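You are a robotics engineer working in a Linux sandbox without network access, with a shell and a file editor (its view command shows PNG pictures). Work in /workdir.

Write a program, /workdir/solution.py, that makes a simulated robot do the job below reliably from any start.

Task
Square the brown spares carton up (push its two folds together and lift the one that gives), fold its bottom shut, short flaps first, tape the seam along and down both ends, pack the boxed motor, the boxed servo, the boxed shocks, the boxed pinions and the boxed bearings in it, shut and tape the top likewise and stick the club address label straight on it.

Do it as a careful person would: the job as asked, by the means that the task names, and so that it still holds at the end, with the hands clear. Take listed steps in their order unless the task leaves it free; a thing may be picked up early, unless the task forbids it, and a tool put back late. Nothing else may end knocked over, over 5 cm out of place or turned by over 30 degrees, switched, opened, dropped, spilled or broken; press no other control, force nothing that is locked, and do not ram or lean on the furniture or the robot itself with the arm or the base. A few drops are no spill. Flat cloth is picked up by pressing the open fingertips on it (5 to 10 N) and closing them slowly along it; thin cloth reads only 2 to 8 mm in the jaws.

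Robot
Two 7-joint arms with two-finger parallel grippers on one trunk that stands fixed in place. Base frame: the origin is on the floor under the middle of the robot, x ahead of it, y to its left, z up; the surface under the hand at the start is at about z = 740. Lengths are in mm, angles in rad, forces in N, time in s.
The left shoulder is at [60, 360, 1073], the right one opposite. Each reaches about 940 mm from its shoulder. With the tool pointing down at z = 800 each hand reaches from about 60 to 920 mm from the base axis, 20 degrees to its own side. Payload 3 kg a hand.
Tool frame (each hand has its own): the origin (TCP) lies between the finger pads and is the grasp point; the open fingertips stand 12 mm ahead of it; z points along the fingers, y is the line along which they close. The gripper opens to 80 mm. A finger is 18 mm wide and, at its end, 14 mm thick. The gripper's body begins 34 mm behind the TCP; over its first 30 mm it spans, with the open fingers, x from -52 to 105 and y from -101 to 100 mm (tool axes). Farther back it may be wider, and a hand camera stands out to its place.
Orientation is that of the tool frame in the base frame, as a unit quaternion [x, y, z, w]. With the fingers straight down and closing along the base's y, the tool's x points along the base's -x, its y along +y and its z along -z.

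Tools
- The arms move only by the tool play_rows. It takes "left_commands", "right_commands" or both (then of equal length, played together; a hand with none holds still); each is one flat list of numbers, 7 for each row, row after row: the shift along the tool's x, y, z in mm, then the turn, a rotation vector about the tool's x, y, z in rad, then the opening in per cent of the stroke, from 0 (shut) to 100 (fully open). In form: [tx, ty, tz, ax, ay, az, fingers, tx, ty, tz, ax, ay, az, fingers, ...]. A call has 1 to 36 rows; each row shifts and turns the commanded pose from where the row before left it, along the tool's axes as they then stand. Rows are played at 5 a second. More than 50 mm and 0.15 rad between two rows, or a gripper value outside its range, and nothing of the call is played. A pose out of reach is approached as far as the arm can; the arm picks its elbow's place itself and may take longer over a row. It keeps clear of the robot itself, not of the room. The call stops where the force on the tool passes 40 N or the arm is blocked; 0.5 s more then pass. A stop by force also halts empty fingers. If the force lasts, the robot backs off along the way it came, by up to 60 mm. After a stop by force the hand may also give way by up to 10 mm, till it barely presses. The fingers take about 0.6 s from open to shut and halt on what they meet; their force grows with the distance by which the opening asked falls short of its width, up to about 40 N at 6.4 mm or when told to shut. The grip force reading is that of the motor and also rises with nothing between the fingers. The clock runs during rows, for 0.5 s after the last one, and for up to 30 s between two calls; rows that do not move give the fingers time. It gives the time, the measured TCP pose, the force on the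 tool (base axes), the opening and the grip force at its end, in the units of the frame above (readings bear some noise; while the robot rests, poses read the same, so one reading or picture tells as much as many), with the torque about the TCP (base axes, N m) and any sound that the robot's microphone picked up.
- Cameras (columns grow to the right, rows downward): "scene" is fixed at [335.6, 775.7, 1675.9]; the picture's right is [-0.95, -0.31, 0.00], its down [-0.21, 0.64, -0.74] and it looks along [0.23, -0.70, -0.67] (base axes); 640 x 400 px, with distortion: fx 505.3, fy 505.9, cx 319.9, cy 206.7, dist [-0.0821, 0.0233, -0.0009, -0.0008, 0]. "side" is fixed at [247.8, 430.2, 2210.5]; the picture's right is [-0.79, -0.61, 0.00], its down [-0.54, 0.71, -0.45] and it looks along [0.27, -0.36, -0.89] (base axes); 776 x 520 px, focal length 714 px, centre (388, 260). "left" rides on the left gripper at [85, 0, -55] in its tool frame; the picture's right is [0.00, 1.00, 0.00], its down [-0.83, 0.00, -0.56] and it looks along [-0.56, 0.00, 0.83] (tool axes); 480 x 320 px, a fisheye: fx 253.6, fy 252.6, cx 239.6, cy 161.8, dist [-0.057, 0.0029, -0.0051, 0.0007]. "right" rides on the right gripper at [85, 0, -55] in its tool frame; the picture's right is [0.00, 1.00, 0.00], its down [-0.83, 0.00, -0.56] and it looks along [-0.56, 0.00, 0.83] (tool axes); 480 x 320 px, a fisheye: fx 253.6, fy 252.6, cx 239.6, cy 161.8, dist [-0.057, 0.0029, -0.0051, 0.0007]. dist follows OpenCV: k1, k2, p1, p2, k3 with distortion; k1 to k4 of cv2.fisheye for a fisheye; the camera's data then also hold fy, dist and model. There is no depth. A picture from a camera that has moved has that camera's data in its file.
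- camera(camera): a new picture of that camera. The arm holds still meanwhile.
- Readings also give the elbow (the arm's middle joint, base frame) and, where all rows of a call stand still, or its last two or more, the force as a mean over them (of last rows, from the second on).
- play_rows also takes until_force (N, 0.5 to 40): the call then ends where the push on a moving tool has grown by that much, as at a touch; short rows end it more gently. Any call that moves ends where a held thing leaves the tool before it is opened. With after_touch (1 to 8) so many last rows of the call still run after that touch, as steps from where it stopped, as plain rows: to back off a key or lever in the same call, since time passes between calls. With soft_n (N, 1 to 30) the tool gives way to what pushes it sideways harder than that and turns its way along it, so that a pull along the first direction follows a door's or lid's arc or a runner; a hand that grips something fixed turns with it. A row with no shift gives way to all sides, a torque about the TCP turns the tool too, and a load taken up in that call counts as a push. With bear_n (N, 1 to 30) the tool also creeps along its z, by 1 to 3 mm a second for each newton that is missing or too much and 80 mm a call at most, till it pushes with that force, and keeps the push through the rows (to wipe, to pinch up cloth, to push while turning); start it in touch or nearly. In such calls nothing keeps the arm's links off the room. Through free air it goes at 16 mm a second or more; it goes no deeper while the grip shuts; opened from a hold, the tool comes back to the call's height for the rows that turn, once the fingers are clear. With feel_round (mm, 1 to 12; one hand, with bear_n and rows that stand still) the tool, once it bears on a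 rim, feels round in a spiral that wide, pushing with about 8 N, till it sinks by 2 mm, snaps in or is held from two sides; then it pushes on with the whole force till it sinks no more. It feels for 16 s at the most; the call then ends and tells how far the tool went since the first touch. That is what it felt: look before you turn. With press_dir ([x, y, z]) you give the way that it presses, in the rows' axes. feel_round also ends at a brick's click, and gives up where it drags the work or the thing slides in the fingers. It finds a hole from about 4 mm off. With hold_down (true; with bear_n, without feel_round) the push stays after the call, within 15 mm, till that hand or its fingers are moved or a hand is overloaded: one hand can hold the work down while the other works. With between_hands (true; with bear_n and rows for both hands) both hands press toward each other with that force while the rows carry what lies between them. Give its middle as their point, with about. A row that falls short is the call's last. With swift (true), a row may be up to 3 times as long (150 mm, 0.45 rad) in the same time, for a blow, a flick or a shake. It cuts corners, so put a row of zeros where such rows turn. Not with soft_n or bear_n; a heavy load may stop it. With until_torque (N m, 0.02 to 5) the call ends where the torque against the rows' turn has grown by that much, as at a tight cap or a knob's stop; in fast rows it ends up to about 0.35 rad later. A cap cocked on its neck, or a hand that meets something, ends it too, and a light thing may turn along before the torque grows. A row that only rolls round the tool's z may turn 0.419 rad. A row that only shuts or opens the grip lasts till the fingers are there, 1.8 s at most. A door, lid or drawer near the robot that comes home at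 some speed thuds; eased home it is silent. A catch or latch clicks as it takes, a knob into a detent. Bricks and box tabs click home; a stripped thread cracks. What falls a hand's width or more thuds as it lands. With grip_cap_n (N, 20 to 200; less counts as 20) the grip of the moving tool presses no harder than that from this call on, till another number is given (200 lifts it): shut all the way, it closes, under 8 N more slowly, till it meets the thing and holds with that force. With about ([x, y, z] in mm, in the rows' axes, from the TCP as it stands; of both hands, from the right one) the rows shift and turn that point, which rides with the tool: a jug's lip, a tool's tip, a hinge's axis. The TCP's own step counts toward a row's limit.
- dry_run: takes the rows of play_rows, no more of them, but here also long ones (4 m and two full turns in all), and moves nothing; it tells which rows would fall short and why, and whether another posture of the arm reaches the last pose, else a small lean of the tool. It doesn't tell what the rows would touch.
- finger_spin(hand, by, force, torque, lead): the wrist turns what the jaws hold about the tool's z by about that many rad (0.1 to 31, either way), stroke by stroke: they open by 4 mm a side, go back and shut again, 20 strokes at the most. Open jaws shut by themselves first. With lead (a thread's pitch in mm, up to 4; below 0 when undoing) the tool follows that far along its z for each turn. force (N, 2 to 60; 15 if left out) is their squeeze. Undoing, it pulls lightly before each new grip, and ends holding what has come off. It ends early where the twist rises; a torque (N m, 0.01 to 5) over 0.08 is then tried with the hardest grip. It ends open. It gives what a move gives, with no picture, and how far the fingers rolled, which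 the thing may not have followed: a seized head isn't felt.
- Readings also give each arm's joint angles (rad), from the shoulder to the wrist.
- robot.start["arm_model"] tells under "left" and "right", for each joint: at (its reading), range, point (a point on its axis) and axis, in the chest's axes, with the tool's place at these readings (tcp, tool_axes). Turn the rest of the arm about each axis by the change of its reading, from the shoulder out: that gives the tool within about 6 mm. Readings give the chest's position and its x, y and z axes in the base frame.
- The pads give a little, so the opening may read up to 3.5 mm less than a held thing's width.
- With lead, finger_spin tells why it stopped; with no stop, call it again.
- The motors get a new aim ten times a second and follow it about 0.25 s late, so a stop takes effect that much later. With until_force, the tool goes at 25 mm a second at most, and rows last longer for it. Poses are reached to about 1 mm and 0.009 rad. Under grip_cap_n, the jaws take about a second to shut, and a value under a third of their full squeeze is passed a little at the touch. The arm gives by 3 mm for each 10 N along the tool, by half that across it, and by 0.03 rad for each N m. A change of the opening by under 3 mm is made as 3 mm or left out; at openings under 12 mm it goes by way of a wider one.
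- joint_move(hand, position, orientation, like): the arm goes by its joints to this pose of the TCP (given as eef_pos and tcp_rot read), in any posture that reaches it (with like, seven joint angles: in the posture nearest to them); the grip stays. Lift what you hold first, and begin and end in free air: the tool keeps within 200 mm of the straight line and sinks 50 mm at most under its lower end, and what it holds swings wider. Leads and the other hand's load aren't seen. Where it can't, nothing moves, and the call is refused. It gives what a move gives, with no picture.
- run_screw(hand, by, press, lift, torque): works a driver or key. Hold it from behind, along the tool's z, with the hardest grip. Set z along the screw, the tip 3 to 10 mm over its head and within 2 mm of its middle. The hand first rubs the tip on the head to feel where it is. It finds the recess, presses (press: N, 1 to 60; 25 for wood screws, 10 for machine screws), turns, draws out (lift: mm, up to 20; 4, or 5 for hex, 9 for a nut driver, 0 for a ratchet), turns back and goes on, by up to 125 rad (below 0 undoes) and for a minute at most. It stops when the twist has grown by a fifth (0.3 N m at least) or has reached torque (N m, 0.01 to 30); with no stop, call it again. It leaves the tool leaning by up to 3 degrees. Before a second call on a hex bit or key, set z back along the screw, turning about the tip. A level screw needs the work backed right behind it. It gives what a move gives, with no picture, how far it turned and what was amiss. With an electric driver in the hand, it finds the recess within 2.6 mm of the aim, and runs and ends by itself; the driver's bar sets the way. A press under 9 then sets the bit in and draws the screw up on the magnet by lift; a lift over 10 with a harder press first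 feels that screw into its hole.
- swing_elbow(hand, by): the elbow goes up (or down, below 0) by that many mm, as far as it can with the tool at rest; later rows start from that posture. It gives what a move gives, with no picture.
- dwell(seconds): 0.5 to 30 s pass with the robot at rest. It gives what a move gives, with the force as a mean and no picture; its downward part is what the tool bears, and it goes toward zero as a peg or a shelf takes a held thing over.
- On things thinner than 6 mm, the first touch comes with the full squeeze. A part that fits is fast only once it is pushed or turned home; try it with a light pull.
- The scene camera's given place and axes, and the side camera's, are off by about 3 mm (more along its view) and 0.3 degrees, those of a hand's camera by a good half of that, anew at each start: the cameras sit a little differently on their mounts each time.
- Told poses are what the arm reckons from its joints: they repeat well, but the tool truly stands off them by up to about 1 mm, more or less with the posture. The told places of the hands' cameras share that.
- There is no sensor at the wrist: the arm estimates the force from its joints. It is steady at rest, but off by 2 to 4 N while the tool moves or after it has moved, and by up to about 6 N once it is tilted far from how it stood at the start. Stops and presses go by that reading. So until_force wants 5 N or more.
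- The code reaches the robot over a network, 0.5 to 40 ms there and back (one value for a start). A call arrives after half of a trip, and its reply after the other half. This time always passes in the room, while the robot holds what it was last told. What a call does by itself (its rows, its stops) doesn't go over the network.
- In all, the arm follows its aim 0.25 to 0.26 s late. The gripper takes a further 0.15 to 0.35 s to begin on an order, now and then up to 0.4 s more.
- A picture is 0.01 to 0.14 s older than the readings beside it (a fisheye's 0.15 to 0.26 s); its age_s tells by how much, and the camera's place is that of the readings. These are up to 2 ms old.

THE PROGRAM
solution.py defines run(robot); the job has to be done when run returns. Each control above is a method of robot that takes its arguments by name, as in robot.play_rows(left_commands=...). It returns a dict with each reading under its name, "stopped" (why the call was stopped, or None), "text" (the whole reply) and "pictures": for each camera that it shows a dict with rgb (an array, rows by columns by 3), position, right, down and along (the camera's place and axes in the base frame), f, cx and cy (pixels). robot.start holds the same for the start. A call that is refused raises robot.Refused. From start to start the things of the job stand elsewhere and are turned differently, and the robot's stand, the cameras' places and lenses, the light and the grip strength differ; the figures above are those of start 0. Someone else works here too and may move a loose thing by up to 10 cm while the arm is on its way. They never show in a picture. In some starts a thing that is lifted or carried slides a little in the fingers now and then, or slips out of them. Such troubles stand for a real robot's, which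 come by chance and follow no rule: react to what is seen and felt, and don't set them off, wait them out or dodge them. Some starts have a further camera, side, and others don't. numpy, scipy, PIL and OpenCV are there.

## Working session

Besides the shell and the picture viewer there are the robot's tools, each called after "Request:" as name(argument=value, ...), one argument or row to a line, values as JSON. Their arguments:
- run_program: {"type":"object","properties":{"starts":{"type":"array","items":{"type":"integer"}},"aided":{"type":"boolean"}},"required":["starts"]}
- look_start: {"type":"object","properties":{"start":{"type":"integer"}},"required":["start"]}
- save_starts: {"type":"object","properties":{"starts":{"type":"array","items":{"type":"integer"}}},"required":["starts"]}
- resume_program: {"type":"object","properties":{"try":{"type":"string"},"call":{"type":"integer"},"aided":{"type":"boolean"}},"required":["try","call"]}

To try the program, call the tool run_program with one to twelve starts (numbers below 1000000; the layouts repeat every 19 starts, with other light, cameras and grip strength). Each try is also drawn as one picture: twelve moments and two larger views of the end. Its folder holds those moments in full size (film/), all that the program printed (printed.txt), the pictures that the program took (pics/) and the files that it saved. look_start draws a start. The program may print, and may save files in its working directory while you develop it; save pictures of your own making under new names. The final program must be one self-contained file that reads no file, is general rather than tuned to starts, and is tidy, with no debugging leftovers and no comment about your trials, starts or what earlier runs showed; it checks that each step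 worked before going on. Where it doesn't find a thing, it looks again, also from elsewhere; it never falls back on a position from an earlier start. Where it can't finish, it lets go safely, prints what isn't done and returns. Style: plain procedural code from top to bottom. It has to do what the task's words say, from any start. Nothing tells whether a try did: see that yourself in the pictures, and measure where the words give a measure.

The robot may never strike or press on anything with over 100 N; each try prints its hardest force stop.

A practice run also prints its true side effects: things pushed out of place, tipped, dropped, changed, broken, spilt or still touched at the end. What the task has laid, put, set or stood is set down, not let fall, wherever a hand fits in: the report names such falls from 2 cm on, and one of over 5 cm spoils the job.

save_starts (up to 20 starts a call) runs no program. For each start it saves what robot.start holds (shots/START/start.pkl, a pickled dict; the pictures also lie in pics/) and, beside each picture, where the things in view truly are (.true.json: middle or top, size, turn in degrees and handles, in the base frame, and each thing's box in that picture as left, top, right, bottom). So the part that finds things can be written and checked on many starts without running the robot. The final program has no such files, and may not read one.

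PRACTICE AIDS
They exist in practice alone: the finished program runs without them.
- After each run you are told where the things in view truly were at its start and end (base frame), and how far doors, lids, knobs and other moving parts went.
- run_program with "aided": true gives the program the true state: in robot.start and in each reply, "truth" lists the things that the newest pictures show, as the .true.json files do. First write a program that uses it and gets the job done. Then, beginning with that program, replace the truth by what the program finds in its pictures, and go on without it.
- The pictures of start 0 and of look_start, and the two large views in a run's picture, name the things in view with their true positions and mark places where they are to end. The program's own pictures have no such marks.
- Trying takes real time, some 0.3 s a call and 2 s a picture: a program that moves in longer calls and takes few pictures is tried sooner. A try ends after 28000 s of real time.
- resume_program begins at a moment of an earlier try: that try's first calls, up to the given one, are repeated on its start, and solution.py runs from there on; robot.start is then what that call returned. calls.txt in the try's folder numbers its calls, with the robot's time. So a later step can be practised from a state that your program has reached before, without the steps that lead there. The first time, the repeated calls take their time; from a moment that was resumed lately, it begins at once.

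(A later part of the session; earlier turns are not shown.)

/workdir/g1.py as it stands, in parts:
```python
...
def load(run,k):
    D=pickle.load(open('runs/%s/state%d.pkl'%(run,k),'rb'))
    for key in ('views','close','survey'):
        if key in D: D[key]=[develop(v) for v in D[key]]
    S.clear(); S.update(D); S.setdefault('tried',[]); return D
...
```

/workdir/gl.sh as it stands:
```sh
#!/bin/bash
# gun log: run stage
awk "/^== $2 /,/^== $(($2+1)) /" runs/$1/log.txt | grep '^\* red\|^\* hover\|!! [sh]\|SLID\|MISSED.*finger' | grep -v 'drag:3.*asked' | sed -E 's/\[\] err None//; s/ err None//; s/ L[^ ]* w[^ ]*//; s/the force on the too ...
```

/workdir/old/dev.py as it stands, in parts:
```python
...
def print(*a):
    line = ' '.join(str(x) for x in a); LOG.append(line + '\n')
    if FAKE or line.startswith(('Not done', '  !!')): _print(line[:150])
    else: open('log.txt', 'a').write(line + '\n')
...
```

```bash
cd /workdir && cat base.py; cat dev.py
```

```text
"""Make up the spares carton, pack the five boxes in it, tape it shut and label it.

Lengths are in mm and angles in degrees. A pose is a point and a matrix whose columns are the tool's axes.
"""
from contextlib import suppress
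from itertools import product

import cv2
import numpy as np
from numpy.linalg import norm
from scipy.ndimage import grey_dilation
from scipy.spatial.distance import cdist
from scipy.spatial.transform import Rotation as Rot

X, Y, Z = np.eye(3)
TABLE = 740.0
HANDS = ('left', 'right')
SIDE = {'left': 1, 'right': -1}
S = {}


class Failed(Exception):
    """A step cannot be finished."""


class Missed(Exception):
    """A move did not go as planned, so the hands draw back and the step is tried anew."""


class Short(Missed):
    """The arm has not got to where it was sent."""


# Geometry

def unit(v):
    v = np.asarray(v, float)
    return v / norm(v)


def rot(axis, deg):
    return Rot.from_rotvec(unit(axis) * np.radians(deg)).as_matrix()


def sin(deg):
    return np.sin(np.radians(deg))


def cos(deg):
    return np.cos(np.radians(deg))


def heading(deg):
    return np.array([cos(deg), sin(deg), 0.0])


def wrap(deg, period=360.0):
    return (deg + period / 2) % period - period / 2


def tool(z, x):
    """Tool axes with the fingers along z and the camera toward x."""
    z = unit(z)
    x = unit(np.asarray(x, float) - z * np.dot(x, z))
    return np.column_stack([x, np.cross(z, x), z])


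def at(point, R, offset):
    """The pose that puts the tool's point `offset` on `point`."""
    return np.asarray(point, float) - R @ np.asarray(offset, float), R


DOWN = tool(-Z, -X)


# Moving the arms

def begin(robot):
    S.update(robot=robot, read=robot.start, heard=[], held=None, way={}, aim={}, grip={}, model=robot.start.get('arm_model'))
    for hand in HANDS:
        S['aim'][hand] = pose(hand)
        S['grip'][hand] = min(80.0, width(hand))


def pose(hand):
    r = S['read']
    return np.array(r[hand + '_eef_pos'], float), Rot.from_quat(r[hand + '_tcp_rot']).as_matrix()


def aim(hand):
    return S['aim'][hand]


def width(hand):
    return S['read'][hand + '_gripper_width']


def force(hand):
    return np.array(S['read'][hand + '_wrist_force'], float)


def heard(reply):
    lines = [line[6:] for line in reply['text'].split('\n') if line.startswith('heard:')]
    return [sound.strip() for line in lines for sound in line.split(',')]


def between(a, b, share):
    turn = Rot.from_matrix(a[1].T @ b[1]).as_rotvec()
    return a[0] + (b[0] - a[0]) * share, a[1] @ Rot.from_rotvec(turn * share).as_matrix()


def gap(a, b):
    return norm(b[0] - a[0]), Rot.from_matrix(a[1].T @ b[1]).magnitude()


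def move(left=None, right=None, speed=220.0, spin=0.7, **options):
    """Take the hands through their poses, in step with each other, on straight lines."""
    paths = {h: ([p] if isinstance(p[0], np.ndarray) else list(p)) for h, p in zip(HANDS, (left, right)) if p is not None}
    legs = max(len(p) for p in paths.values())
    paths = {h: [aim(h)] + p + [p[-1]] * (legs - len(p)) for h, p in paths.items()}
    times = [0.0]
    for k in range(legs):
        gaps = [gap(p[k], p[k + 1]) for p in paths.values()]
        times.append(times[-1] + max(max(d / speed, a / spin, 1e-4) for d, a in gaps))
    count = max(1, int(np.ceil(times[-1] * 5)))
    marks = np.interp(np.linspace(0, times[-1], count + 1)[1:], times, np.arange(legs + 1))
    dense = {h: [between(p[min(int(m), legs - 1)], p[min(int(m), legs - 1) + 1], m - min(int(m), legs - 1))
                 for m in marks] for h, p in paths.items()}
    return play(dense, **options)


def play(dense, **options):
    """Play poses row by row. Tells whether a touch that was waited for came; any other stop is a miss."""
    count = len(next(iter(dense.values())))
    size = int(np.ceil(count / np.ceil(count / 36)))
    S['way'] = {hand: [aim(hand)] + path for hand, path in dense.items()}
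    for first in range(0, count, size):
        commands = {}
        for hand, path in dense.items():
            p, R = aim(hand)
            rows = []
            for q, Q in path[first:first + size]:
                rows += [*(R.T @ (q - p)), *Rot.from_matrix(R.T @ Q).as_rotvec(), S['grip'][hand] / 0.8]
                p, R = q, Q
            commands[hand + '_commands'] = [float(v) for v in rows]
            S['aim'][hand] = p, R
        S['read'] = reply = S['robot'].play_rows(**commands, **options)
        S['heard'] += heard(reply)
        if reply['stopped']:
            S['aim'] = {hand: pose(hand) for hand in HANDS}
            if 'until_force' in options or 'left the tool' in reply['stopped']:
                S['way'] = {}
            if 'until_force' in options:
                return True
            raise Missed(reply['stopped'])
        if 'out of reach' in reply['text']:
            short = max(gap(aim(hand), pose(hand))[0] for hand in dense) > 12
            S['aim'].update({hand: pose(hand) for hand in dense if short or hand + ' hand out of reach' in reply['text']})
            if short:
                raise Short('out of reach')
    S['way'] = {}
    return False


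def retrace():
    """Go back the way that a move came before it was cut short."""
    if S['way']:
        got = np.argmin(sum(np.array([gap(pose(hand), step) for step in way]) @ [1, 150] for hand, way in S['way'].items()))
        move(**{hand: way[got::-1] for hand, way in S['way'].items()}, speed=80, spin=0.5)


def wait(seconds):
    S['read'] = S['robot'].dwell(seconds=seconds)


def go(hand, target, **options):
    return move(**{hand: target}, **options)


def shifted(hand, by):
    return aim(hand)[0] + by, aim(hand)[1]


def lift_hands(height=1010):
    if min(aim(hand)[0][2] for hand in HANDS) < height:
        with suppress(Short):
            move(*[shifted(hand, max(0, height - aim(hand)[0][2]) * Z) for hand in HANDS])


def jaws(left=None, right=None):
    """Set the openings in mm and wait for the fingers."""
    asked = {h: w for h, w in zip(HANDS, (left, right)) if w is not None}
    S['grip'].update(asked)
    play({h: [aim(h)] * 4 for h in asked})


def holding():
    return S['held'] and S['held'][1] < width(S['held'][0]) < S['held'][2]


def grasp(hand, least, most, put_back):
    """Shut the fingers on a thing whose width lies in this range, and note how to set it down after a miss."""
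    jaws(**{hand: 0})
    S['held'] = hand, least, most, put_back
    if not holding():
        raise Missed('the fingers hold nothing')


def let_go(hand, opening):
    S['held'] = None
    jaws(**{hand: opening})


def arm(hand, angles):
    """The tool's pose and the arm's Jacobian at these joint angles."""
    model = S['model'][hand]
    R, t, points, axes = np.eye(3), np.array(S['read']['chest position'], float), [], []
    for point, axis, turn in zip(model['point'], model['axis'], np.subtract(angles, model['at'])):
        points.append(R @ point + t)
        axes.append(R @ axis)
        R = R @ rot(axis, np.degrees(turn))
        t = points[-1] - R @ point
    tcp = R @ model['tcp'] + t
    return tcp, R @ np.transpose(model['tool_axes']), np.hstack([np.cross(axes, tcp - points) / 300, axes]).T


def route(hand, target, steps=24):
    """A straight way to a pose on which the wrist rolls the way round that its range allows."""
    p, R = aim(hand)
    normal = np.cross(R[:, 2], target[1][:, 2])
    tilt = normal / max(norm(normal), 1e-9) * np.arctan2(norm(normal), R[:, 2] @ target[1][:, 2])
    left_over = (Rot.from_rotvec(tilt).as_matrix() @ R).T @ target[1]
    roll = np.degrees(np.arctan2(left_over[1, 0], left_over[0, 0]))
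    way = lambda roll: [(p + (target[0] - p) * s, Rot.from_rotvec(tilt * s).as_matrix() @ R @ rot(Z, roll * s))
                        for s in np.linspace(0, 1, steps + 1)[1:]]
    angles = np.array(S['read'][hand + '_joint angles'], float)
    for q, Q in way(roll):
        tcp, axes, J = arm(hand, angles)
        error = np.r_[(q - tcp) / 300, Rot.from_matrix(Q @ axes.T).as_rotvec()]
        angles += J.T @ np.linalg.solve(J @ J.T + 1e-3 * np.eye(6), error)
    turns = round((angles[6] - np.mean(S['model'][hand]['range'][6])) / (2 * np.pi))
    return way(roll - 360 * turns * np.sign(arm(hand, angles)[2][3:, 6] @ target[1][:, 2]))


def travel(left=None, right=None, **options):
    """Go through free air to these poses."""
    return move(*[None if p is None else route(h, p) for h, p in zip(HANDS, (left, right))], **options)


def posture(hand, target, like):
    """Go to a pose by the joints, so that the arm stands about like these angles."""
    with suppress(S['robot'].Refused):
        S['read'] = S['robot'].joint_move(hand=hand, position=target[0].tolist(), orientation=Rot.from_matrix(target[1]).as_quat().tolist(), like=like)
        S['aim'][hand] = pose(hand)


def camera_pose(eye, target, top):
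    """The tool pose that puts the hand's camera at `eye`, looking at `target`, the picture's top toward `top`."""
    along = unit(np.asarray(target, float) - eye)
    down = unit(-np.asarray(top, float) + along * np.dot(top, along))
    R = tool(0.827 * along - 0.562 * down, -0.562 * along - 0.827 * down)
    return at(eye, R, [85, 0, -55])


import pickle, sys, os, json, time
RESUME = None
OVERRIDE = False
STOP = 99
PATCH = {}
LATE = 0
def log(*a):
    with open('log.txt', 'a') as f: f.write(' '.join(str(x) for x in a) + '\n')
T = {}
def brief(r):
    out = []
    for t in r.get('truth', []):
        n = t['name']; old = T.get(n); T[n] = t
        if old and not n.startswith(('brown', 'boxed', 'red tape', 'club')):
            d = np.linalg.norm(np.subtract(t.get('centre', [0]), old.get('centre', [0]))); a = abs(t.get('now', 0) - old.get('now', 0))
            if (d > 1.5 or a > 0.5) and 'thumb nut' not in n: log('* KNOCK', n, round(d, 1), round(a, 1))
        if n.startswith('brown spares carton'):
            n = n[20:]
            if 'now' in t: out.append(''.join(w[0] for w in n.replace('back', 'K').split()) + '=%d' % round(t['now']))
            elif not n: out.append('C%s y%d t%d' % ([int(x) for x in t['centre']], t['yaw'], t['tilt']))
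    return ' '.join(o for o in sorted(out) if not o.endswith('f=0') and not o.startswith(('Kw', 'lw'))).replace(', ', ',')
class Counting:
    def __init__(s, robot): s.r, s.n, s.start, s.Refused = robot, 0, robot.start, robot.Refused; brief(robot.start)
    def __getattr__(s, k):
        def f(**a):
            s.n += 1; r = getattr(s.r, k)(**a); b = brief(r)
            fr = sys._getframe(1)
            while fr.f_code.co_name in ('play', 'move', 'go', 'travel', 'both', 'jaws', 'grasp', 'let_go', 'reach_down', 'wait', '<listcomp>', '<genexpr>', 'photos'): fr = fr.f_back
            if k == 'camera':
                pickle.dump(({a: b for a, b in r['pictures'][a['camera']].items()}, dict(T)), open('pic%04d_%s.pkl' % (s.n, a['camera']), 'wb'))
            else:
                odd = [l[:330] for l in r['text'].split('\n') if l and not l.startswith(('clock', 'left_', 'right_', 'chest', 'left joints', 'right joints', 'stops so far'))]
                if k == 'dwell': odd = [l for l in odd if l.startswith('heard')]
                if 'out of reach' in r['text']: log('   q', r['left_joint angles'], r['left_elbow'], r['right_joint angles'], r['right_elbow'])
                I = lambda v: ','.join('%d' % round(x) for x in v)
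                log(' %d %s:%d L%s w%.1f R%s w%.1f %s %s' % (s.n, fr.f_code.co_name, fr.f_lineno - fr.f_code.co_firstlineno, I(r['left_wrist_force']), r['left_gripper_width'],
                    I(r['right_wrist_force']), r['right_gripper_width'], b, ('!! ' if any(not l.startswith('heard') for l in odd) else '') + '|'.join(odd)))
            return r
        return f
def true_carton():
    c = T.get('brown spares carton')
    if not c: return None
    p, yaw = np.array(c['centre'], float), c['yaw']
    w = T.get('brown spares carton right wall', {}).get('now', 90)
    if p[2] < 760: return p * [1, 1, 0] + 70 * cos(w) * heading(yaw) + (FLAT if w < 30 else TUBE) * Z, yaw
    return p * [1, 1, 0] + 72 * (1 if cos(yaw) + 0.5 * -sin(yaw) > 0 else -1) * heading(yaw + 90) + 70 * cos(w) * heading(yaw) + (ON_FLAPS if p[2] > 830 else UPRIGHT) * Z, yaw
_fit_carton, _find_box, _find_gun, _find_label, _attempt = fit_carton, find_box, find_gun, find_label, attempt
def fit_carton(views, candidates, near, span, yaws):
    t0 = time.time(); top, yaw, score, state = _fit_carton(views, candidates, near, span, yaws); t = true_carton()
    pickle.dump((candidates, near, span, yaws, t), open('fit%04d.pkl' % S['robot'].n, 'wb'))
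    log('* carton', np.round(top), round(yaw, 1), round(score, 2), state, 'err', t and (np.round(top - t[0]), round(wrap(yaw - t[1], 180), 1)), '%.1fs' % (time.time() - t0))
    if candidates[0][1] == 90: log('* tape share', [round(float(share(v, 'tape', top + 3 * Z, yaw, 190, 30)), 2) for v in views])
    if OVERRIDE and t and span < 200 and (np.linalg.norm(top - t[0]) > 12 or score <= 0.15 or abs(wrap(yaw - t[1], 180)) > 4):
        side = 'bottom' if t[0][2] == ON_FLAPS else 'top'
        now = lambda *ws: np.mean([T.get('brown spares carton %s %s flap' % (w, side), {'now': 0})['now'] for w in ws])
        state = min(candidates, key=lambda c: abs(c[0] - t[0][2]) * 9 + abs(c[1] - now('front', 'back')) + abs(c[2] - now('left', 'right')))
        log('* OVERRIDE', state)
        return t[0], np.mean(yaws) + wrap(t[1] - np.mean(yaws), 180), 0.5, state
    return top, yaw, score, state
def logged(f, name):
    def g(views, *a):
        r = f(views, *a); n = name or 'boxed ' + a[0]; t = T.get(n)
        log('*', n, None if r[0] is None else np.round(r[0][:2]), round(r[1]), round(r[2], 2), [round(x[2, 2]) for x in r[3:]], 'err', t and r[0] is not None and (np.round(r[0] - t['centre'])[:2], round(wrap(r[1] - t['yaw'], 90))))
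        return r
    return g
find_box, find_gun, find_label = logged(_find_box, None), logged(_find_gun, 'red tape gun'), logged(_find_label, 'club address label')
def attempt(act, *arguments):
    def f(*a):
        try: act(*a)
        except Missed as e: log('* MISSED', act.__name__, str(e)[:100]); raise
    return _attempt(f, *arguments)
_gun_has_slid = gun_has_slid
def gun_has_slid():
    r = _gun_has_slid()
    if r: log('* SLID', r)
    return r
_hover = hover
def hover(looked, hand, p, R, opening):
    n = sys._getframe(1).f_locals.get('name') or sys._getframe(2).f_locals.get('name', 'gun')
    log('* hover', sys._getframe(1).f_code.co_name, hand, np.round(p), 'tilt', round(np.degrees(np.arccos(-R[2, 2]))), 'cam', round(np.degrees(np.arctan2(R[1, 0], R[0, 0]))), 'clash', clashes(p, R, opening, n))
    _hover(looked, hand, p, R, opening)
_gun_at_hand = gun_at_hand
LOOKS = [99]
def gun_at_hand():
    LOOKS[0] -= 1
    if LOOKS[0] < 0: raise Failed('enough')
    return _gun_at_hand()
DROPS = []
_play = play
def play(dense, **options):
    fr = sys._getframe(1)
    while fr.f_code.co_name in ('play', 'move', 'go', 'travel', 'both', 'jaws', 'grasp', 'let_go', 'reach_down', 'wait', '<listcomp>', '<genexpr>', 'photos'): fr = fr.f_back
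    if DROPS and DROPS[0][0] == '%s:%d' % (fr.f_code.co_name, fr.f_lineno - fr.f_code.co_firstlineno):
        where, part = DROPS.pop(0); dense = {h: p[:max(1, round(part * len(p)))] for h, p in dense.items()}
        _play(dense); log('* DROP', where, part, np.round(aim('right')[0])); S['grip']['right'] = 50; _play({'right': [aim('right')] * 2}); wait(1)
        raise Missed('emulated drop')
    return _play(dense, **options)
def staged(k, name, step):
    def f():
        if RESUME and k < RESUME[1] or k >= STOP: return
        if RESUME and k == RESUME[1]:
            D = pickle.load(open('/workdir/runs/%s/state%d.pkl' % RESUME, 'rb')); S['robot'].n = D.pop('n')
            for key in ('views', 'close', 'survey'):
                if key in D: D[key] = [develop(v) for v in D[key]]
            T.update(D.pop('T')); S.update(D); S.update(PATCH)
            if 'home' not in S and 'gun' in S: S['home'] = S['gun'][0]
            if LATE: S['robot'].n = LATE; begin(S['robot']); S['grip'].update({h: 0 for h in HANDS if width(h) < 30})
        D = {a: b for a, b in S.items() if a not in ('robot', 'read', 'held')}; D['n'] = S['robot'].n; D['T'] = T
        for key in ('views', 'close', 'survey'):
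            if key in D: D[key] = [{a: b for a, b in v.items() if a == 'rgb' or np.ndim(b) < 2} for v in D[key]]
        pickle.dump(D, open('state%d.pkl' % k, 'wb')); log('== %d %s call %d  %s' % (k, name, S['robot'].n, time.strftime('%H:%M:%S')))
        try: step()
        except Exception as e: log('* FAILED', repr(e)[:150]); raise
    return f
STEPS = [(name, staged(k, name, step)) for k, (name, step) in enumerate(STEPS)]
_run = run
def run(robot): _run(Counting(robot))
```

```bash
cd /workdir && ./gl.sh 099_start197 11 | tail -90; ls runs/099_start197 | head -30; cat runs/099_start197/printed.txt | tail -30
```

```text
* gun [ 673. -453.] 10 0.88 [1]
* SLID 75
* gun [ 681. -455.] 11 0.89 [1]
calls.txt
film
film.png
fit0009.pkl
fit0102.pkl
fit0113.pkl
fit0132.pkl
fit0147.pkl
fit0158.pkl
fit0169.pkl
fit0185.pkl
fit0197.pkl
fit0271.pkl
fit0290.pkl
fit0302.pkl
fit0318.pkl
fit0346.pkl
fit0364.pkl
fit0383.pkl
fit0396.pkl
fit0416.pkl
fit0436.pkl
fit0456.pkl
fit0472.pkl
fit0485.pkl
fit0508.pkl
fit0536.pkl
fit0556.pkl
fit0586.pkl
fit0607.pkl
```

```bash
cd /workdir && awk '/^== 11/,/^== 12/' runs/099_start197/log.txt | cut -c1-200; ls runs/099_start197/pic0[67]*; ls runs/099_start197/film; cat pv.py; cat runs/099_start197/printed.txt | cut -c1-400 | head
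```

```text
== 11 tape the top call 637  13:19:01
 638 f:1 L0,2,-1 w79.9 R0,0,-1 w79.7  
 639 photos_from:5 L0,1,-1 w79.9 R-1,1,-1 w79.7  
* red tape gun [ 673. -453.] 10 0.88 [1] err None
 641 hold_shut:4 L-1,2,1 w79.9 R0,1,0 w79.7  
 642 hold_shut:8 L-2,2,1 w79.9 R0,2,0 w79.7  
 643 hold_shut:8 L-2,2,4 w64.0 R0,2,0 w79.7  
 644 hold_shut:8 L-1,1,6 w52.1 R0,2,0 w79.7  
 645 hold_shut:8 L-3,5,18 w51.0 R0,2,0 w79.7  
 646 take_gun:6 L-4,6,19 w51.3 R0,0,0 w43.5  
 647 take_gun:7 L-3,5,19 w51.3 R-1,0,0 w43.5  
 648 take_gun:8 L-3,5,19 w51.3 R-1,1,1 w43.5  
 649 take_gun:9 L-3,5,19 w51.3 R-2,0,-1 w43.5  
 650 take_gun:10 L-3,5,18 w51.3 R-1,1,0 w21.9  
 651 take_gun:11 L-4,6,19 w51.3 R-1,-1,-5 w21.9  
 652 take_gun:12 L-3,5,18 w51.3 R-2,-1,-5 w21.9  
 653 tape:8 L-4,5,20 w51.3 R-3,-2,-2 w21.9  
 654 gun_has_slid:2 L-4,6,19 w51.3 R-2,-1,-3 w21.9  
 656 tape:11 L-4,5,19 w51.3 R-1,-1,-3 w21.9  
 657 rips:3 L-4,5,19 w51.3 R0,-1,-4 w21.9  
 658 rips:3 L-4,5,19 w51.3 R-1,-1,-4 w21.9  
 659 rips:3 L-4,6,20 w51.3 R2,-1,-1 w21.9  
 660 rips:3 L-4,5,19 w51.3 R4,0,-5 w21.9  heard: rip
 661 rips:3 L-4,6,19 w51.3 R5,0,-5 w21.9  
 662 rips:3 L-4,5,19 w51.3 R4,0,-4 w21.9  
 663 rips:3 L-4,7,20 w51.3 R5,0,-4 w21.9  heard: rip
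 664 rips:3 L-4,5,19 w51.3 R5,0,-3 w21.9  
 665 rips:3 L-4,5,19 w51.3 R5,0,-5 w21.9  
 666 rips:3 L-4,5,19 w51.3 R6,0,-2 w22.1  
 667 rips:3 L-4,5,19 w51.3 R6,0,-4 w22.1  
 668 rips:3 L-4,5,19 w51.3 R6,-1,-4 w22.1  heard: rip
 669 tape:13 L-4,5,19 w51.3 R5,0,-4 w22.1  
 670 tape:15 L-3,5,19 w51.6 R1,-1,-2 w21.9  
 671 tape:18 L-4,5,19 w51.6 R0,-1,-2 w21.9  
 672 tape:18 L-3,5,19 w51.6 R1,-1,3 w21.9  heard: rip
 673 tape:23 L-3,5,18 w51.6 R2,0,7 w21.9  heard: rip, rip
 674 tape:24 L-2,2,0 w52.1 R2,-1,8 w21.9  
 675 tape:25 L-1,2,0 w52.1 R1,-1,10 w21.9  
 676 tape:27 L-2,1,0 w60.2 R0,0,8 w21.9  
 677 tape:28 L-5,4,22 w60.2 R1,0,6 w21.9  
 678 tape:29 L-5,4,21 w60.2 R2,-1,12 w21.9  heard: rip, rip, rip
 679 tape:33 L-5,4,23 w60.2 R1,-1,-3 w21.9  
 680 rips:3 L-6,5,23 w60.2 R-6,-2,-1 w21.9  heard: rip
 681 rips:3 L-4,4,22 w60.2 R-7,-2,-1 w21.9  
 682 rips:3 L-5,4,22 w60.2 R-8,-2,-1 w21.9  heard: rip
 683 rips:3 L-4,4,22 w60.2 R-8,0,0 w21.9  
 684 rips:3 L-4,3,22 w60.2 R-8,-2,0 w21.9  
 685 rips:3 L-3,3,22 w60.2 R-8,-1,-1 w21.9  
 686 rips:3 L-3,3,22 w60.2 R-8,-2,0 w21.9  
 687 rips:3 L-3,3,22 w60.2 R-10,-2,0 w21.9  heard: rip
 688 tape:35 L-3,3,22 w60.2 R1,-1,-3 w21.9  
 689 tape:36 L-3,3,21 w60.2 R-2,-1,-4 w21.9  
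 690 tape:37 L-4,4,22 w60.2 R-1,-2,-4 w21.9  heard: snap
 691 tape:38 L-3,2,21 w60.2 R-2,0,-4 w21.9  
 692 tape:39 L-1,2,-1 w60.2 R0,0,-3 w21.9  
 693 tape:40 L-2,-2,0 w60.2 R0,0,-2 w21.9  
 694 put_gun:3 L-2,-1,0 w60.2 R0,-1,-3 w21.9  
 695 gun_has_slid:2 L-2,-1,0 w60.2 R0,-1,-3 w21.9  
 697 put_gun:6 L-2,0,0 w60.2 R-2,-1,1 w23.5  
 698 gun_has_slid:2 L-2,0,0 w60.2 R-2,0,1 w23.5  
* SLID 75
 700 put_gun:6 L-1,0,0 w60.2 R-1,-1,-4 w21.9  
 701 put_gun:7 L-1,0,0 w60.2 R1,-1,-2 w21.9  
 702 put_gun:8 L-2,0,1 w60.2 R-1,1,-2 w21.9  
 703 put_gun:9 L-2,0,1 w60.2 R0,-1,-1 w44.0  
 704 put_gun:10 L-2,0,1 w60.2 R1,-1,0 w44.0  
 705 put_gun:11 L-2,0,0 w60.2 R0,0,-1 w44.0  
 706 lift_hands:3 L-2,1,0 w60.2 R0,-2,0 w44.0  
 707 f:1 L-1,1,0 w79.9 R0,-1,-1 w79.9  
 708 photos_from:5 L-1,2,0 w79.9 R0,0,-1 w79.9  
* carton [ 556. -115.  843.] 0.0 32.68 (843, 90, 88, -2) err None 2.9s
* tape share [0.99, 1.0]
 711 rest:6 L0,1,0 w79.9 R0,0,0 w79.9  
 712 posture:3 L-1,1,1 w79.9 R0,0,0 w79.9  
 713 f:1 L-1,1,0 w79.9 R-1,0,-1 w79.9  
 714 photos_from:5 L-1,1,0 w79.9 R0,0,-1 w79.9  
* red tape gun [ 681. -455.] 11 0.89 [1] err None
 716 lift_hands:3 L-1,1,0 w79.9 R-1,0,-1 w79.9  
 717 rest:6 L-1,1,0 w79.9 R1,1,0 w79.9  
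== 12 stick the label on call 717  13:22:54
runs/099_start197/pic0606_left.pkl
runs/099_start197/pic0607_right.pkl
runs/099_start197/pic0622_left.pkl
runs/099_start197/pic0623_right.pkl
runs/099_start197/pic0635_left.pkl
runs/099_start197/pic0636_right.pkl
runs/099_start197/pic0640_right.pkl
runs/099_start197/pic0655_right.pkl
runs/099_start197/pic0696_right.pkl
runs/099_start197/pic0699_right.pkl
runs/099_start197/pic0709_left.pkl
runs/099_start197/pic0710_right.pkl
runs/099_start197/pic0715_right.pkl
runs/099_start197/pic0720_left.pkl
runs/099_start197/pic0728_left.pkl
runs/099_start197/pic0750_left.pkl
runs/099_start197/pic0751_right.pkl
00_0s.png
01_59s.png
02_105s.png
03_156s.png
04_219s.png
05_327s.png
06_514s.png
07_707s.png
08_897s.png
09_1052s.png
10_1306s.png
11_1456s.png
import pickle,glob,sys,numpy as np
from PIL import Image
# pv.py run n1 n2 ... : montage of pictures by call number
run=sys.argv[1]; f=[glob.glob('runs/%s/pic%04d_*.pkl'%(run,int(n)))[0] if ':' not in n else glob.glob('runs/%s/pic%04d_*.pkl'%(n.split(':')[0],int(n.split(':')[1])))[0] for n in sys.argv[2:]]
cols=min(3,len(f)) if len(f)!=4 else 2
W=Image.new('RGB',(480*cols,320*((len(f)+cols-1)//cols)))
for i,x in enumerate(f): W.paste(Image.fromarray(pickle.load(open(x,'rb'))[0]['rgb']),(480*(i%cols),320*(i//cols)))
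W.save('v/a.png')
```

```bash
cd /workdir && ls runs/099_start197/pic0*right* | tr '\n' ' '; python3 pv.py 099_start197 640 655 696 699 710 715
```

```text
runs/099_start197/pic0005_right.pkl runs/099_start197/pic0009_right.pkl runs/099_start197/pic0058_right.pkl runs/099_start197/pic0102_right.pkl runs/099_start197/pic0113_right.pkl runs/099_start197/pic0132_right.pkl runs/099_start197/pic0147_right.pkl runs/099_start197/pic0158_right.pkl runs/099_start197/pic0169_right.pkl runs/099_start197/pic0185_right.pkl runs/099_start197/pic0197_right.pkl runs/099_start197/pic0201_right.pkl runs/099_start197/pic0216_right.pkl runs/099_start197/pic0257_right.pkl runs/099_start197/pic0260_right.pkl runs/099_start197/pic0271_right.pkl runs/099_start197/pic0275_right.pkl runs/099_start197/pic0290_right.pkl runs/099_start197/pic0302_right.pkl runs/099_start197/pic0318_right.pkl runs/099_start197/pic0346_right.pkl runs/099_start197/pic0364_right.pkl runs/099_start197/pic0383_right.pkl runs/099_start197/pic0396_right.pkl runs/099_start197/pic0416_right.pkl runs/099_start197/pic0436_right.pkl runs/099_start197/pic0456_right.pkl runs/099_start197/pic0472_right.pkl runs/099_start197/pic0485_right.pkl runs/099_start197/pic0508_right.pkl runs/099_start197/pic0536_right.pkl runs/099_start197/pic0556_right.pkl runs/099_start197/pic0561_right.pkl runs/099_start197/pic0567_right.pkl runs/099_start197/pic0586_right.pkl runs/099_start197/pic0591_right.pkl runs/099_start197/pic0607_right.pkl runs/099_start197/pic0623_right.pkl runs/099_start197/pic0636_right.pkl runs/099_start197/pic0640_right.pkl runs/099_start197/pic0655_right.pkl runs/099_start197/pic0696_right.pkl runs/099_start197/pic0699_right.pkl runs/099_start197/pic0710_right.pkl runs/099_start197/pic0715_right.pkl runs/099_start197/pic0751_right.pkl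 
```

View /workdir/v/a.png

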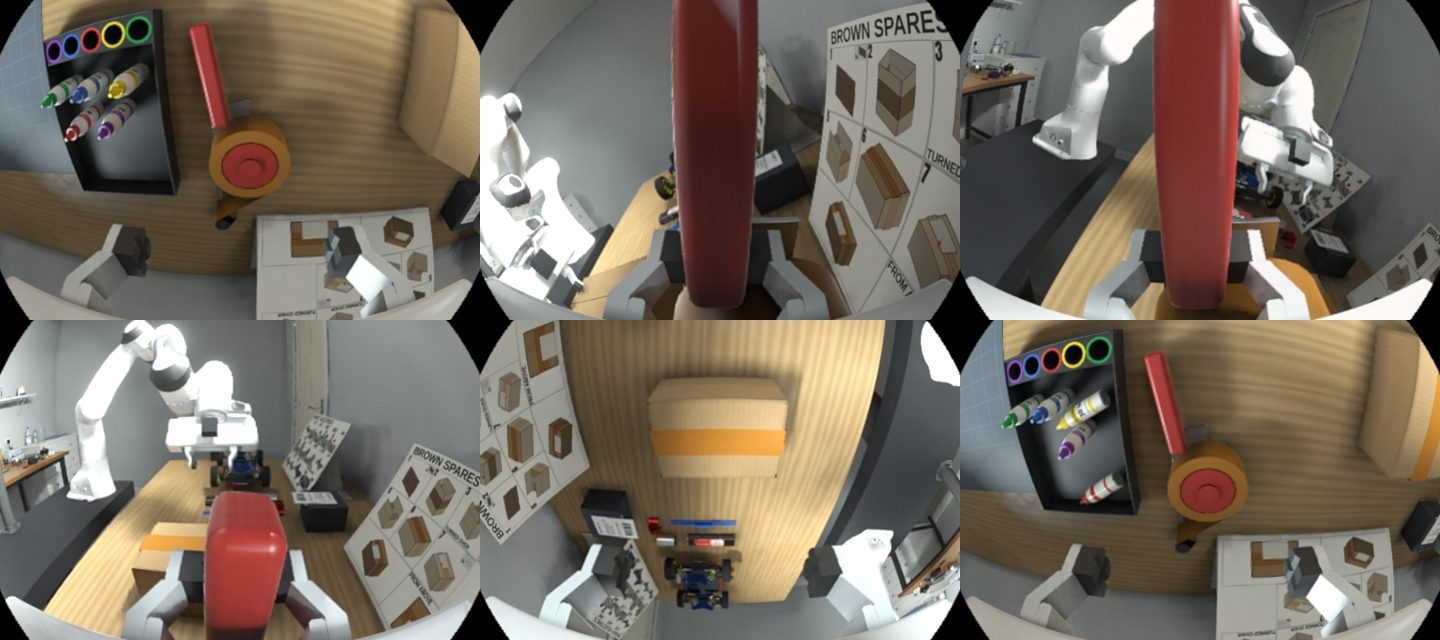

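```bash
cd /workdir && ls shots | head -50 | tr '\n' ' '; ls shots/7 shots/7/pics 2>/dev/null; python3 - <<'E'
import json,glob
for f in sorted(glob.glob('shots/7/pics/*.true.json')):
    d=json.load(open(f))
    print(f, type(d))
    for t in (d if isinstance(d,list) else d.get('things',d)):
        print('  ',{k:v for k,v in t.items() if k in('name','centre','size','yaw','top')})
E
```

```text
0 1 10 11 12 13 14 15 16 17 18 2 3 4 5 6 7 8 9 shots/7:
pics
start.pkl

shots/7/pics:
000_left.json
000_left.png
000_left.true.json
000_right.json
000_right.png
000_right.true.json
000_scene.json
000_scene.png
000_scene.true.json
000_side.json
000_side.png
000_side.true.json
shots/7/pics/000_left.true.json <class 'dict'>
   {'name': 'brown spares carton', 'centre': [607.0, -143.0, 742.0], 'size': [200.0, 101.0, 4.0], 'yaw': -76.0}
   {'name': 'boxed motor', 'centre': [498.0, 145.0, 760.0], 'size': [42.0, 62.0, 40.0], 'yaw': -74.0}
   {'name': 'brown spares carton inside', 'top': [563.0, -153.0, 813.0], 'size': [188.0, 128.0], 'yaw': -76.0}
   {'name': 'boxed servo', 'centre': [676.0, 45.0, 753.0], 'size': [44.0, 56.0, 26.0], 'yaw': 9.0}
   {'name': 'boxed shocks', 'centre': [709.0, 120.0, 751.0], 'size': [36.0, 66.0, 22.0], 'yaw': -93.0}
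   {'name': 'boxed pinions', 'centre': [523.0, 13.0, 750.0], 'size': [44.0, 40.0, 20.0], 'yaw': -152.0}
   {'name': 'boxed bearings', 'centre': [799.0, -31.0, 752.0], 'size': [40.0, 32.0, 24.0], 'yaw': 171.0}
   {'name': 'club address label', 'centre': [816.0, 144.0, 815.0], 'size': [76.0, 114.0, 0.0], 'yaw': -94.0}
   {'name': 'brown spares carton back wall', 'centre': [640.0, -278.0, 751.0]}
   {'name': 'brown spares carton back bottom flap', 'centre': [557.0, -299.0, 751.0]}
   {'name': 'brown spares carton back top flap', 'centre': [724.0, -258.0, 751.0]}
   {'name': 'brown spares carton front bottom flap', 'centre': [523.0, -163.0, 742.0]}
   {'name': 'brown spares carton left wall', 'centre': [600.0, -113.0, 748.0]}
   {'name': 'brown spares carton left bottom flap', 'centre': [520.0, -133.0, 748.0]}
   {'name': 'brown spares carton front top flap', 'centre': [691.0, -122.0, 742.0]}
   {'name': 'rear left buggy wheel', 'centre': [533.0, 365.0, 802.0]}
shots/7/pics/000_right.true.json <class 'dict'>
   {'name': 'brown spares carton', 'centre': [607.0, -143.0, 742.0], 'size': [200.0, 101.0, 4.0], 'yaw': -76.0}
   {'name': 'boxed motor', 'centre': [498.0, 145.0, 760.0], 'size': [42.0, 62.0, 40.0], 'yaw': -74.0}
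   {'name': 'brown spares carton inside', 'top': [563.0, -153.0, 813.0], 'size': [188.0, 128.0], 'yaw': -76.0}
   {'name': 'boxed servo', 'centre': [676.0, 45.0, 753.0], 'size': [44.0, 56.0, 26.0], 'yaw': 9.0}
   {'name': 'boxed shocks', 'centre': [709.0, 120.0, 751.0], 'size': [36.0, 66.0, 22.0], 'yaw': -93.0}
   {'name': 'boxed pinions', 'centre': [523.0, 13.0, 750.0], 'size': [44.0, 40.0, 20.0], 'yaw': -152.0}
   {'name': 'boxed bearings', 'centre': [799.0, -31.0, 752.0], 'size': [40.0, 32.0, 24.0], 'yaw': 171.0}
   {'name': 'club address label', 'centre': [816.0, 144.0, 815.0], 'size': [76.0, 114.0, 0.0], 'yaw': -94.0}
   {'name': 'brown spares carton back wall', 'centre': [640.0, -278.0, 751.0]}
   {'name': 'brown spares carton back bottom flap', 'centre': [557.0, -299.0, 751.0]}
   {'name': 'brown spares carton back top flap', 'centre': [724.0, -258.0, 751.0]}
   {'name': 'brown spares carton front bottom flap', 'centre': [523.0, -163.0, 742.0]}
   {'name': 'brown spares carton left wall', 'centre': [600.0, -113.0, 748.0]}
   {'name': 'brown spares carton left bottom flap', 'centre': [520.0, -133.0, 748.0]}
   {'name': 'brown spares carton front top flap', 'centre': [691.0, -122.0, 742.0]}
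   {'name': 'rear left buggy wheel', 'centre': [533.0, 365.0, 802.0]}
shots/7/pics/000_scene.true.json <class 'dict'>
   {'name': 'brown spares carton', 'centre': [607.0, -143.0, 742.0], 'size': [200.0, 101.0, 4.0], 'yaw': -76.0}
   {'name': 'boxed motor', 'centre': [498.0, 145.0, 760.0], 'size': [42.0, 62.0, 40.0], 'yaw': -74.0}
   {'name': 'brown spares carton inside', 'top': [563.0, -153.0, 813.0], 'size': [188.0, 128.0], 'yaw': -76.0}
   {'name': 'boxed servo', 'centre': [676.0, 45.0, 753.0], 'size': [44.0, 56.0, 26.0], 'yaw': 9.0}
   {'name': 'boxed shocks', 'centre': [709.0, 120.0, 751.0], 'size': [36.0, 66.0, 22.0], 'yaw': -93.0}
   {'name': 'boxed pinions', 'centre': [523.0, 13.0, 750.0], 'size': [44.0, 40.0, 20.0], 'yaw': -152.0}
   {'name': 'boxed bearings', 'centre': [799.0, -31.0, 752.0], 'size': [40.0, 32.0, 24.0], 'yaw': 171.0}
   {'name': 'club address label', 'centre': [816.0, 144.0, 815.0], 'size': [76.0, 114.0, 0.0], 'yaw': -94.0}
   {'name': 'brown spares carton back wall', 'centre': [640.0, -278.0, 751.0]}
   {'name': 'brown spares carton back bottom flap', 'centre': [557.0, -299.0, 751.0]}
   {'name': 'brown spares carton back top flap', 'centre': [724.0, -258.0, 751.0]}
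   {'name': 'brown spares carton front bottom flap', 'centre': [523.0, -163.0, 742.0]}
   {'name': 'brown spares carton left wall', 'centre': [600.0, -113.0, 748.0]}
   {'name': 'brown spares carton left bottom flap', 'centre': [520.0, -133.0, 748.0]}
   {'name': 'brown spares carton front top flap', 'centre': [691.0, -122.0, 742.0]}
   {'name': 'rear left buggy wheel', 'centre': [533.0, 365.0, 802.0]}
shots/7/pics/000_side.true.json <class 'dict'>
   {'name': 'brown spares carton', 'centre': [607.0, -143.0, 742.0], 'size': [200.0, 101.0, 4.0], 'yaw': -76.0}
   {'name': 'boxed motor', 'centre': [498.0, 145.0, 760.0], 'size': [42.0, 62.0, 40.0], 'yaw': -74.0}
   {'name': 'brown spares carton inside', 'top': [563.0, -153.0, 813.0], 'size': [188.0, 128.0], 'yaw': -76.0}
   {'name': 'boxed servo', 'centre': [676.0, 45.0, 753.0], 'size': [44.0, 56.0, 26.0], 'yaw': 9.0}
   {'name': 'boxed shocks', 'centre': [709.0, 120.0, 751.0], 'size': [36.0, 66.0, 22.0], 'yaw': -93.0}
   {'name': 'boxed pinions', 'centre': [523.0, 13.0, 750.0], 'size': [44.0, 40.0, 20.0], 'yaw': -152.0}
   {'name': 'boxed bearings', 'centre': [799.0, -31.0, 752.0], 'size': [40.0, 32.0, 24.0], 'yaw': 171.0}
   {'name': 'club address label', 'centre': [816.0, 144.0, 815.0], 'size': [76.0, 114.0, 0.0], 'yaw': -94.0}
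   {'name': 'brown spares carton back wall', 'centre': [640.0, -278.0, 751.0]}
   {'name': 'brown spares carton back bottom flap', 'centre': [557.0, -299.0, 751.0]}
   {'name': 'brown spares carton back top flap', 'centre': [724.0, -258.0, 751.0]}
   {'name': 'brown spares carton front bottom flap', 'centre': [523.0, -163.0, 742.0]}
   {'name': 'brown spares carton left wall', 'centre': [600.0, -113.0, 748.0]}
   {'name': 'brown spares carton left bottom flap', 'centre': [520.0, -133.0, 748.0]}
   {'name': 'brown spares carton front top flap', 'centre': [691.0, -122.0, 742.0]}
   {'name': 'rear left buggy wheel', 'centre': [533.0, 365.0, 802.0]}
```

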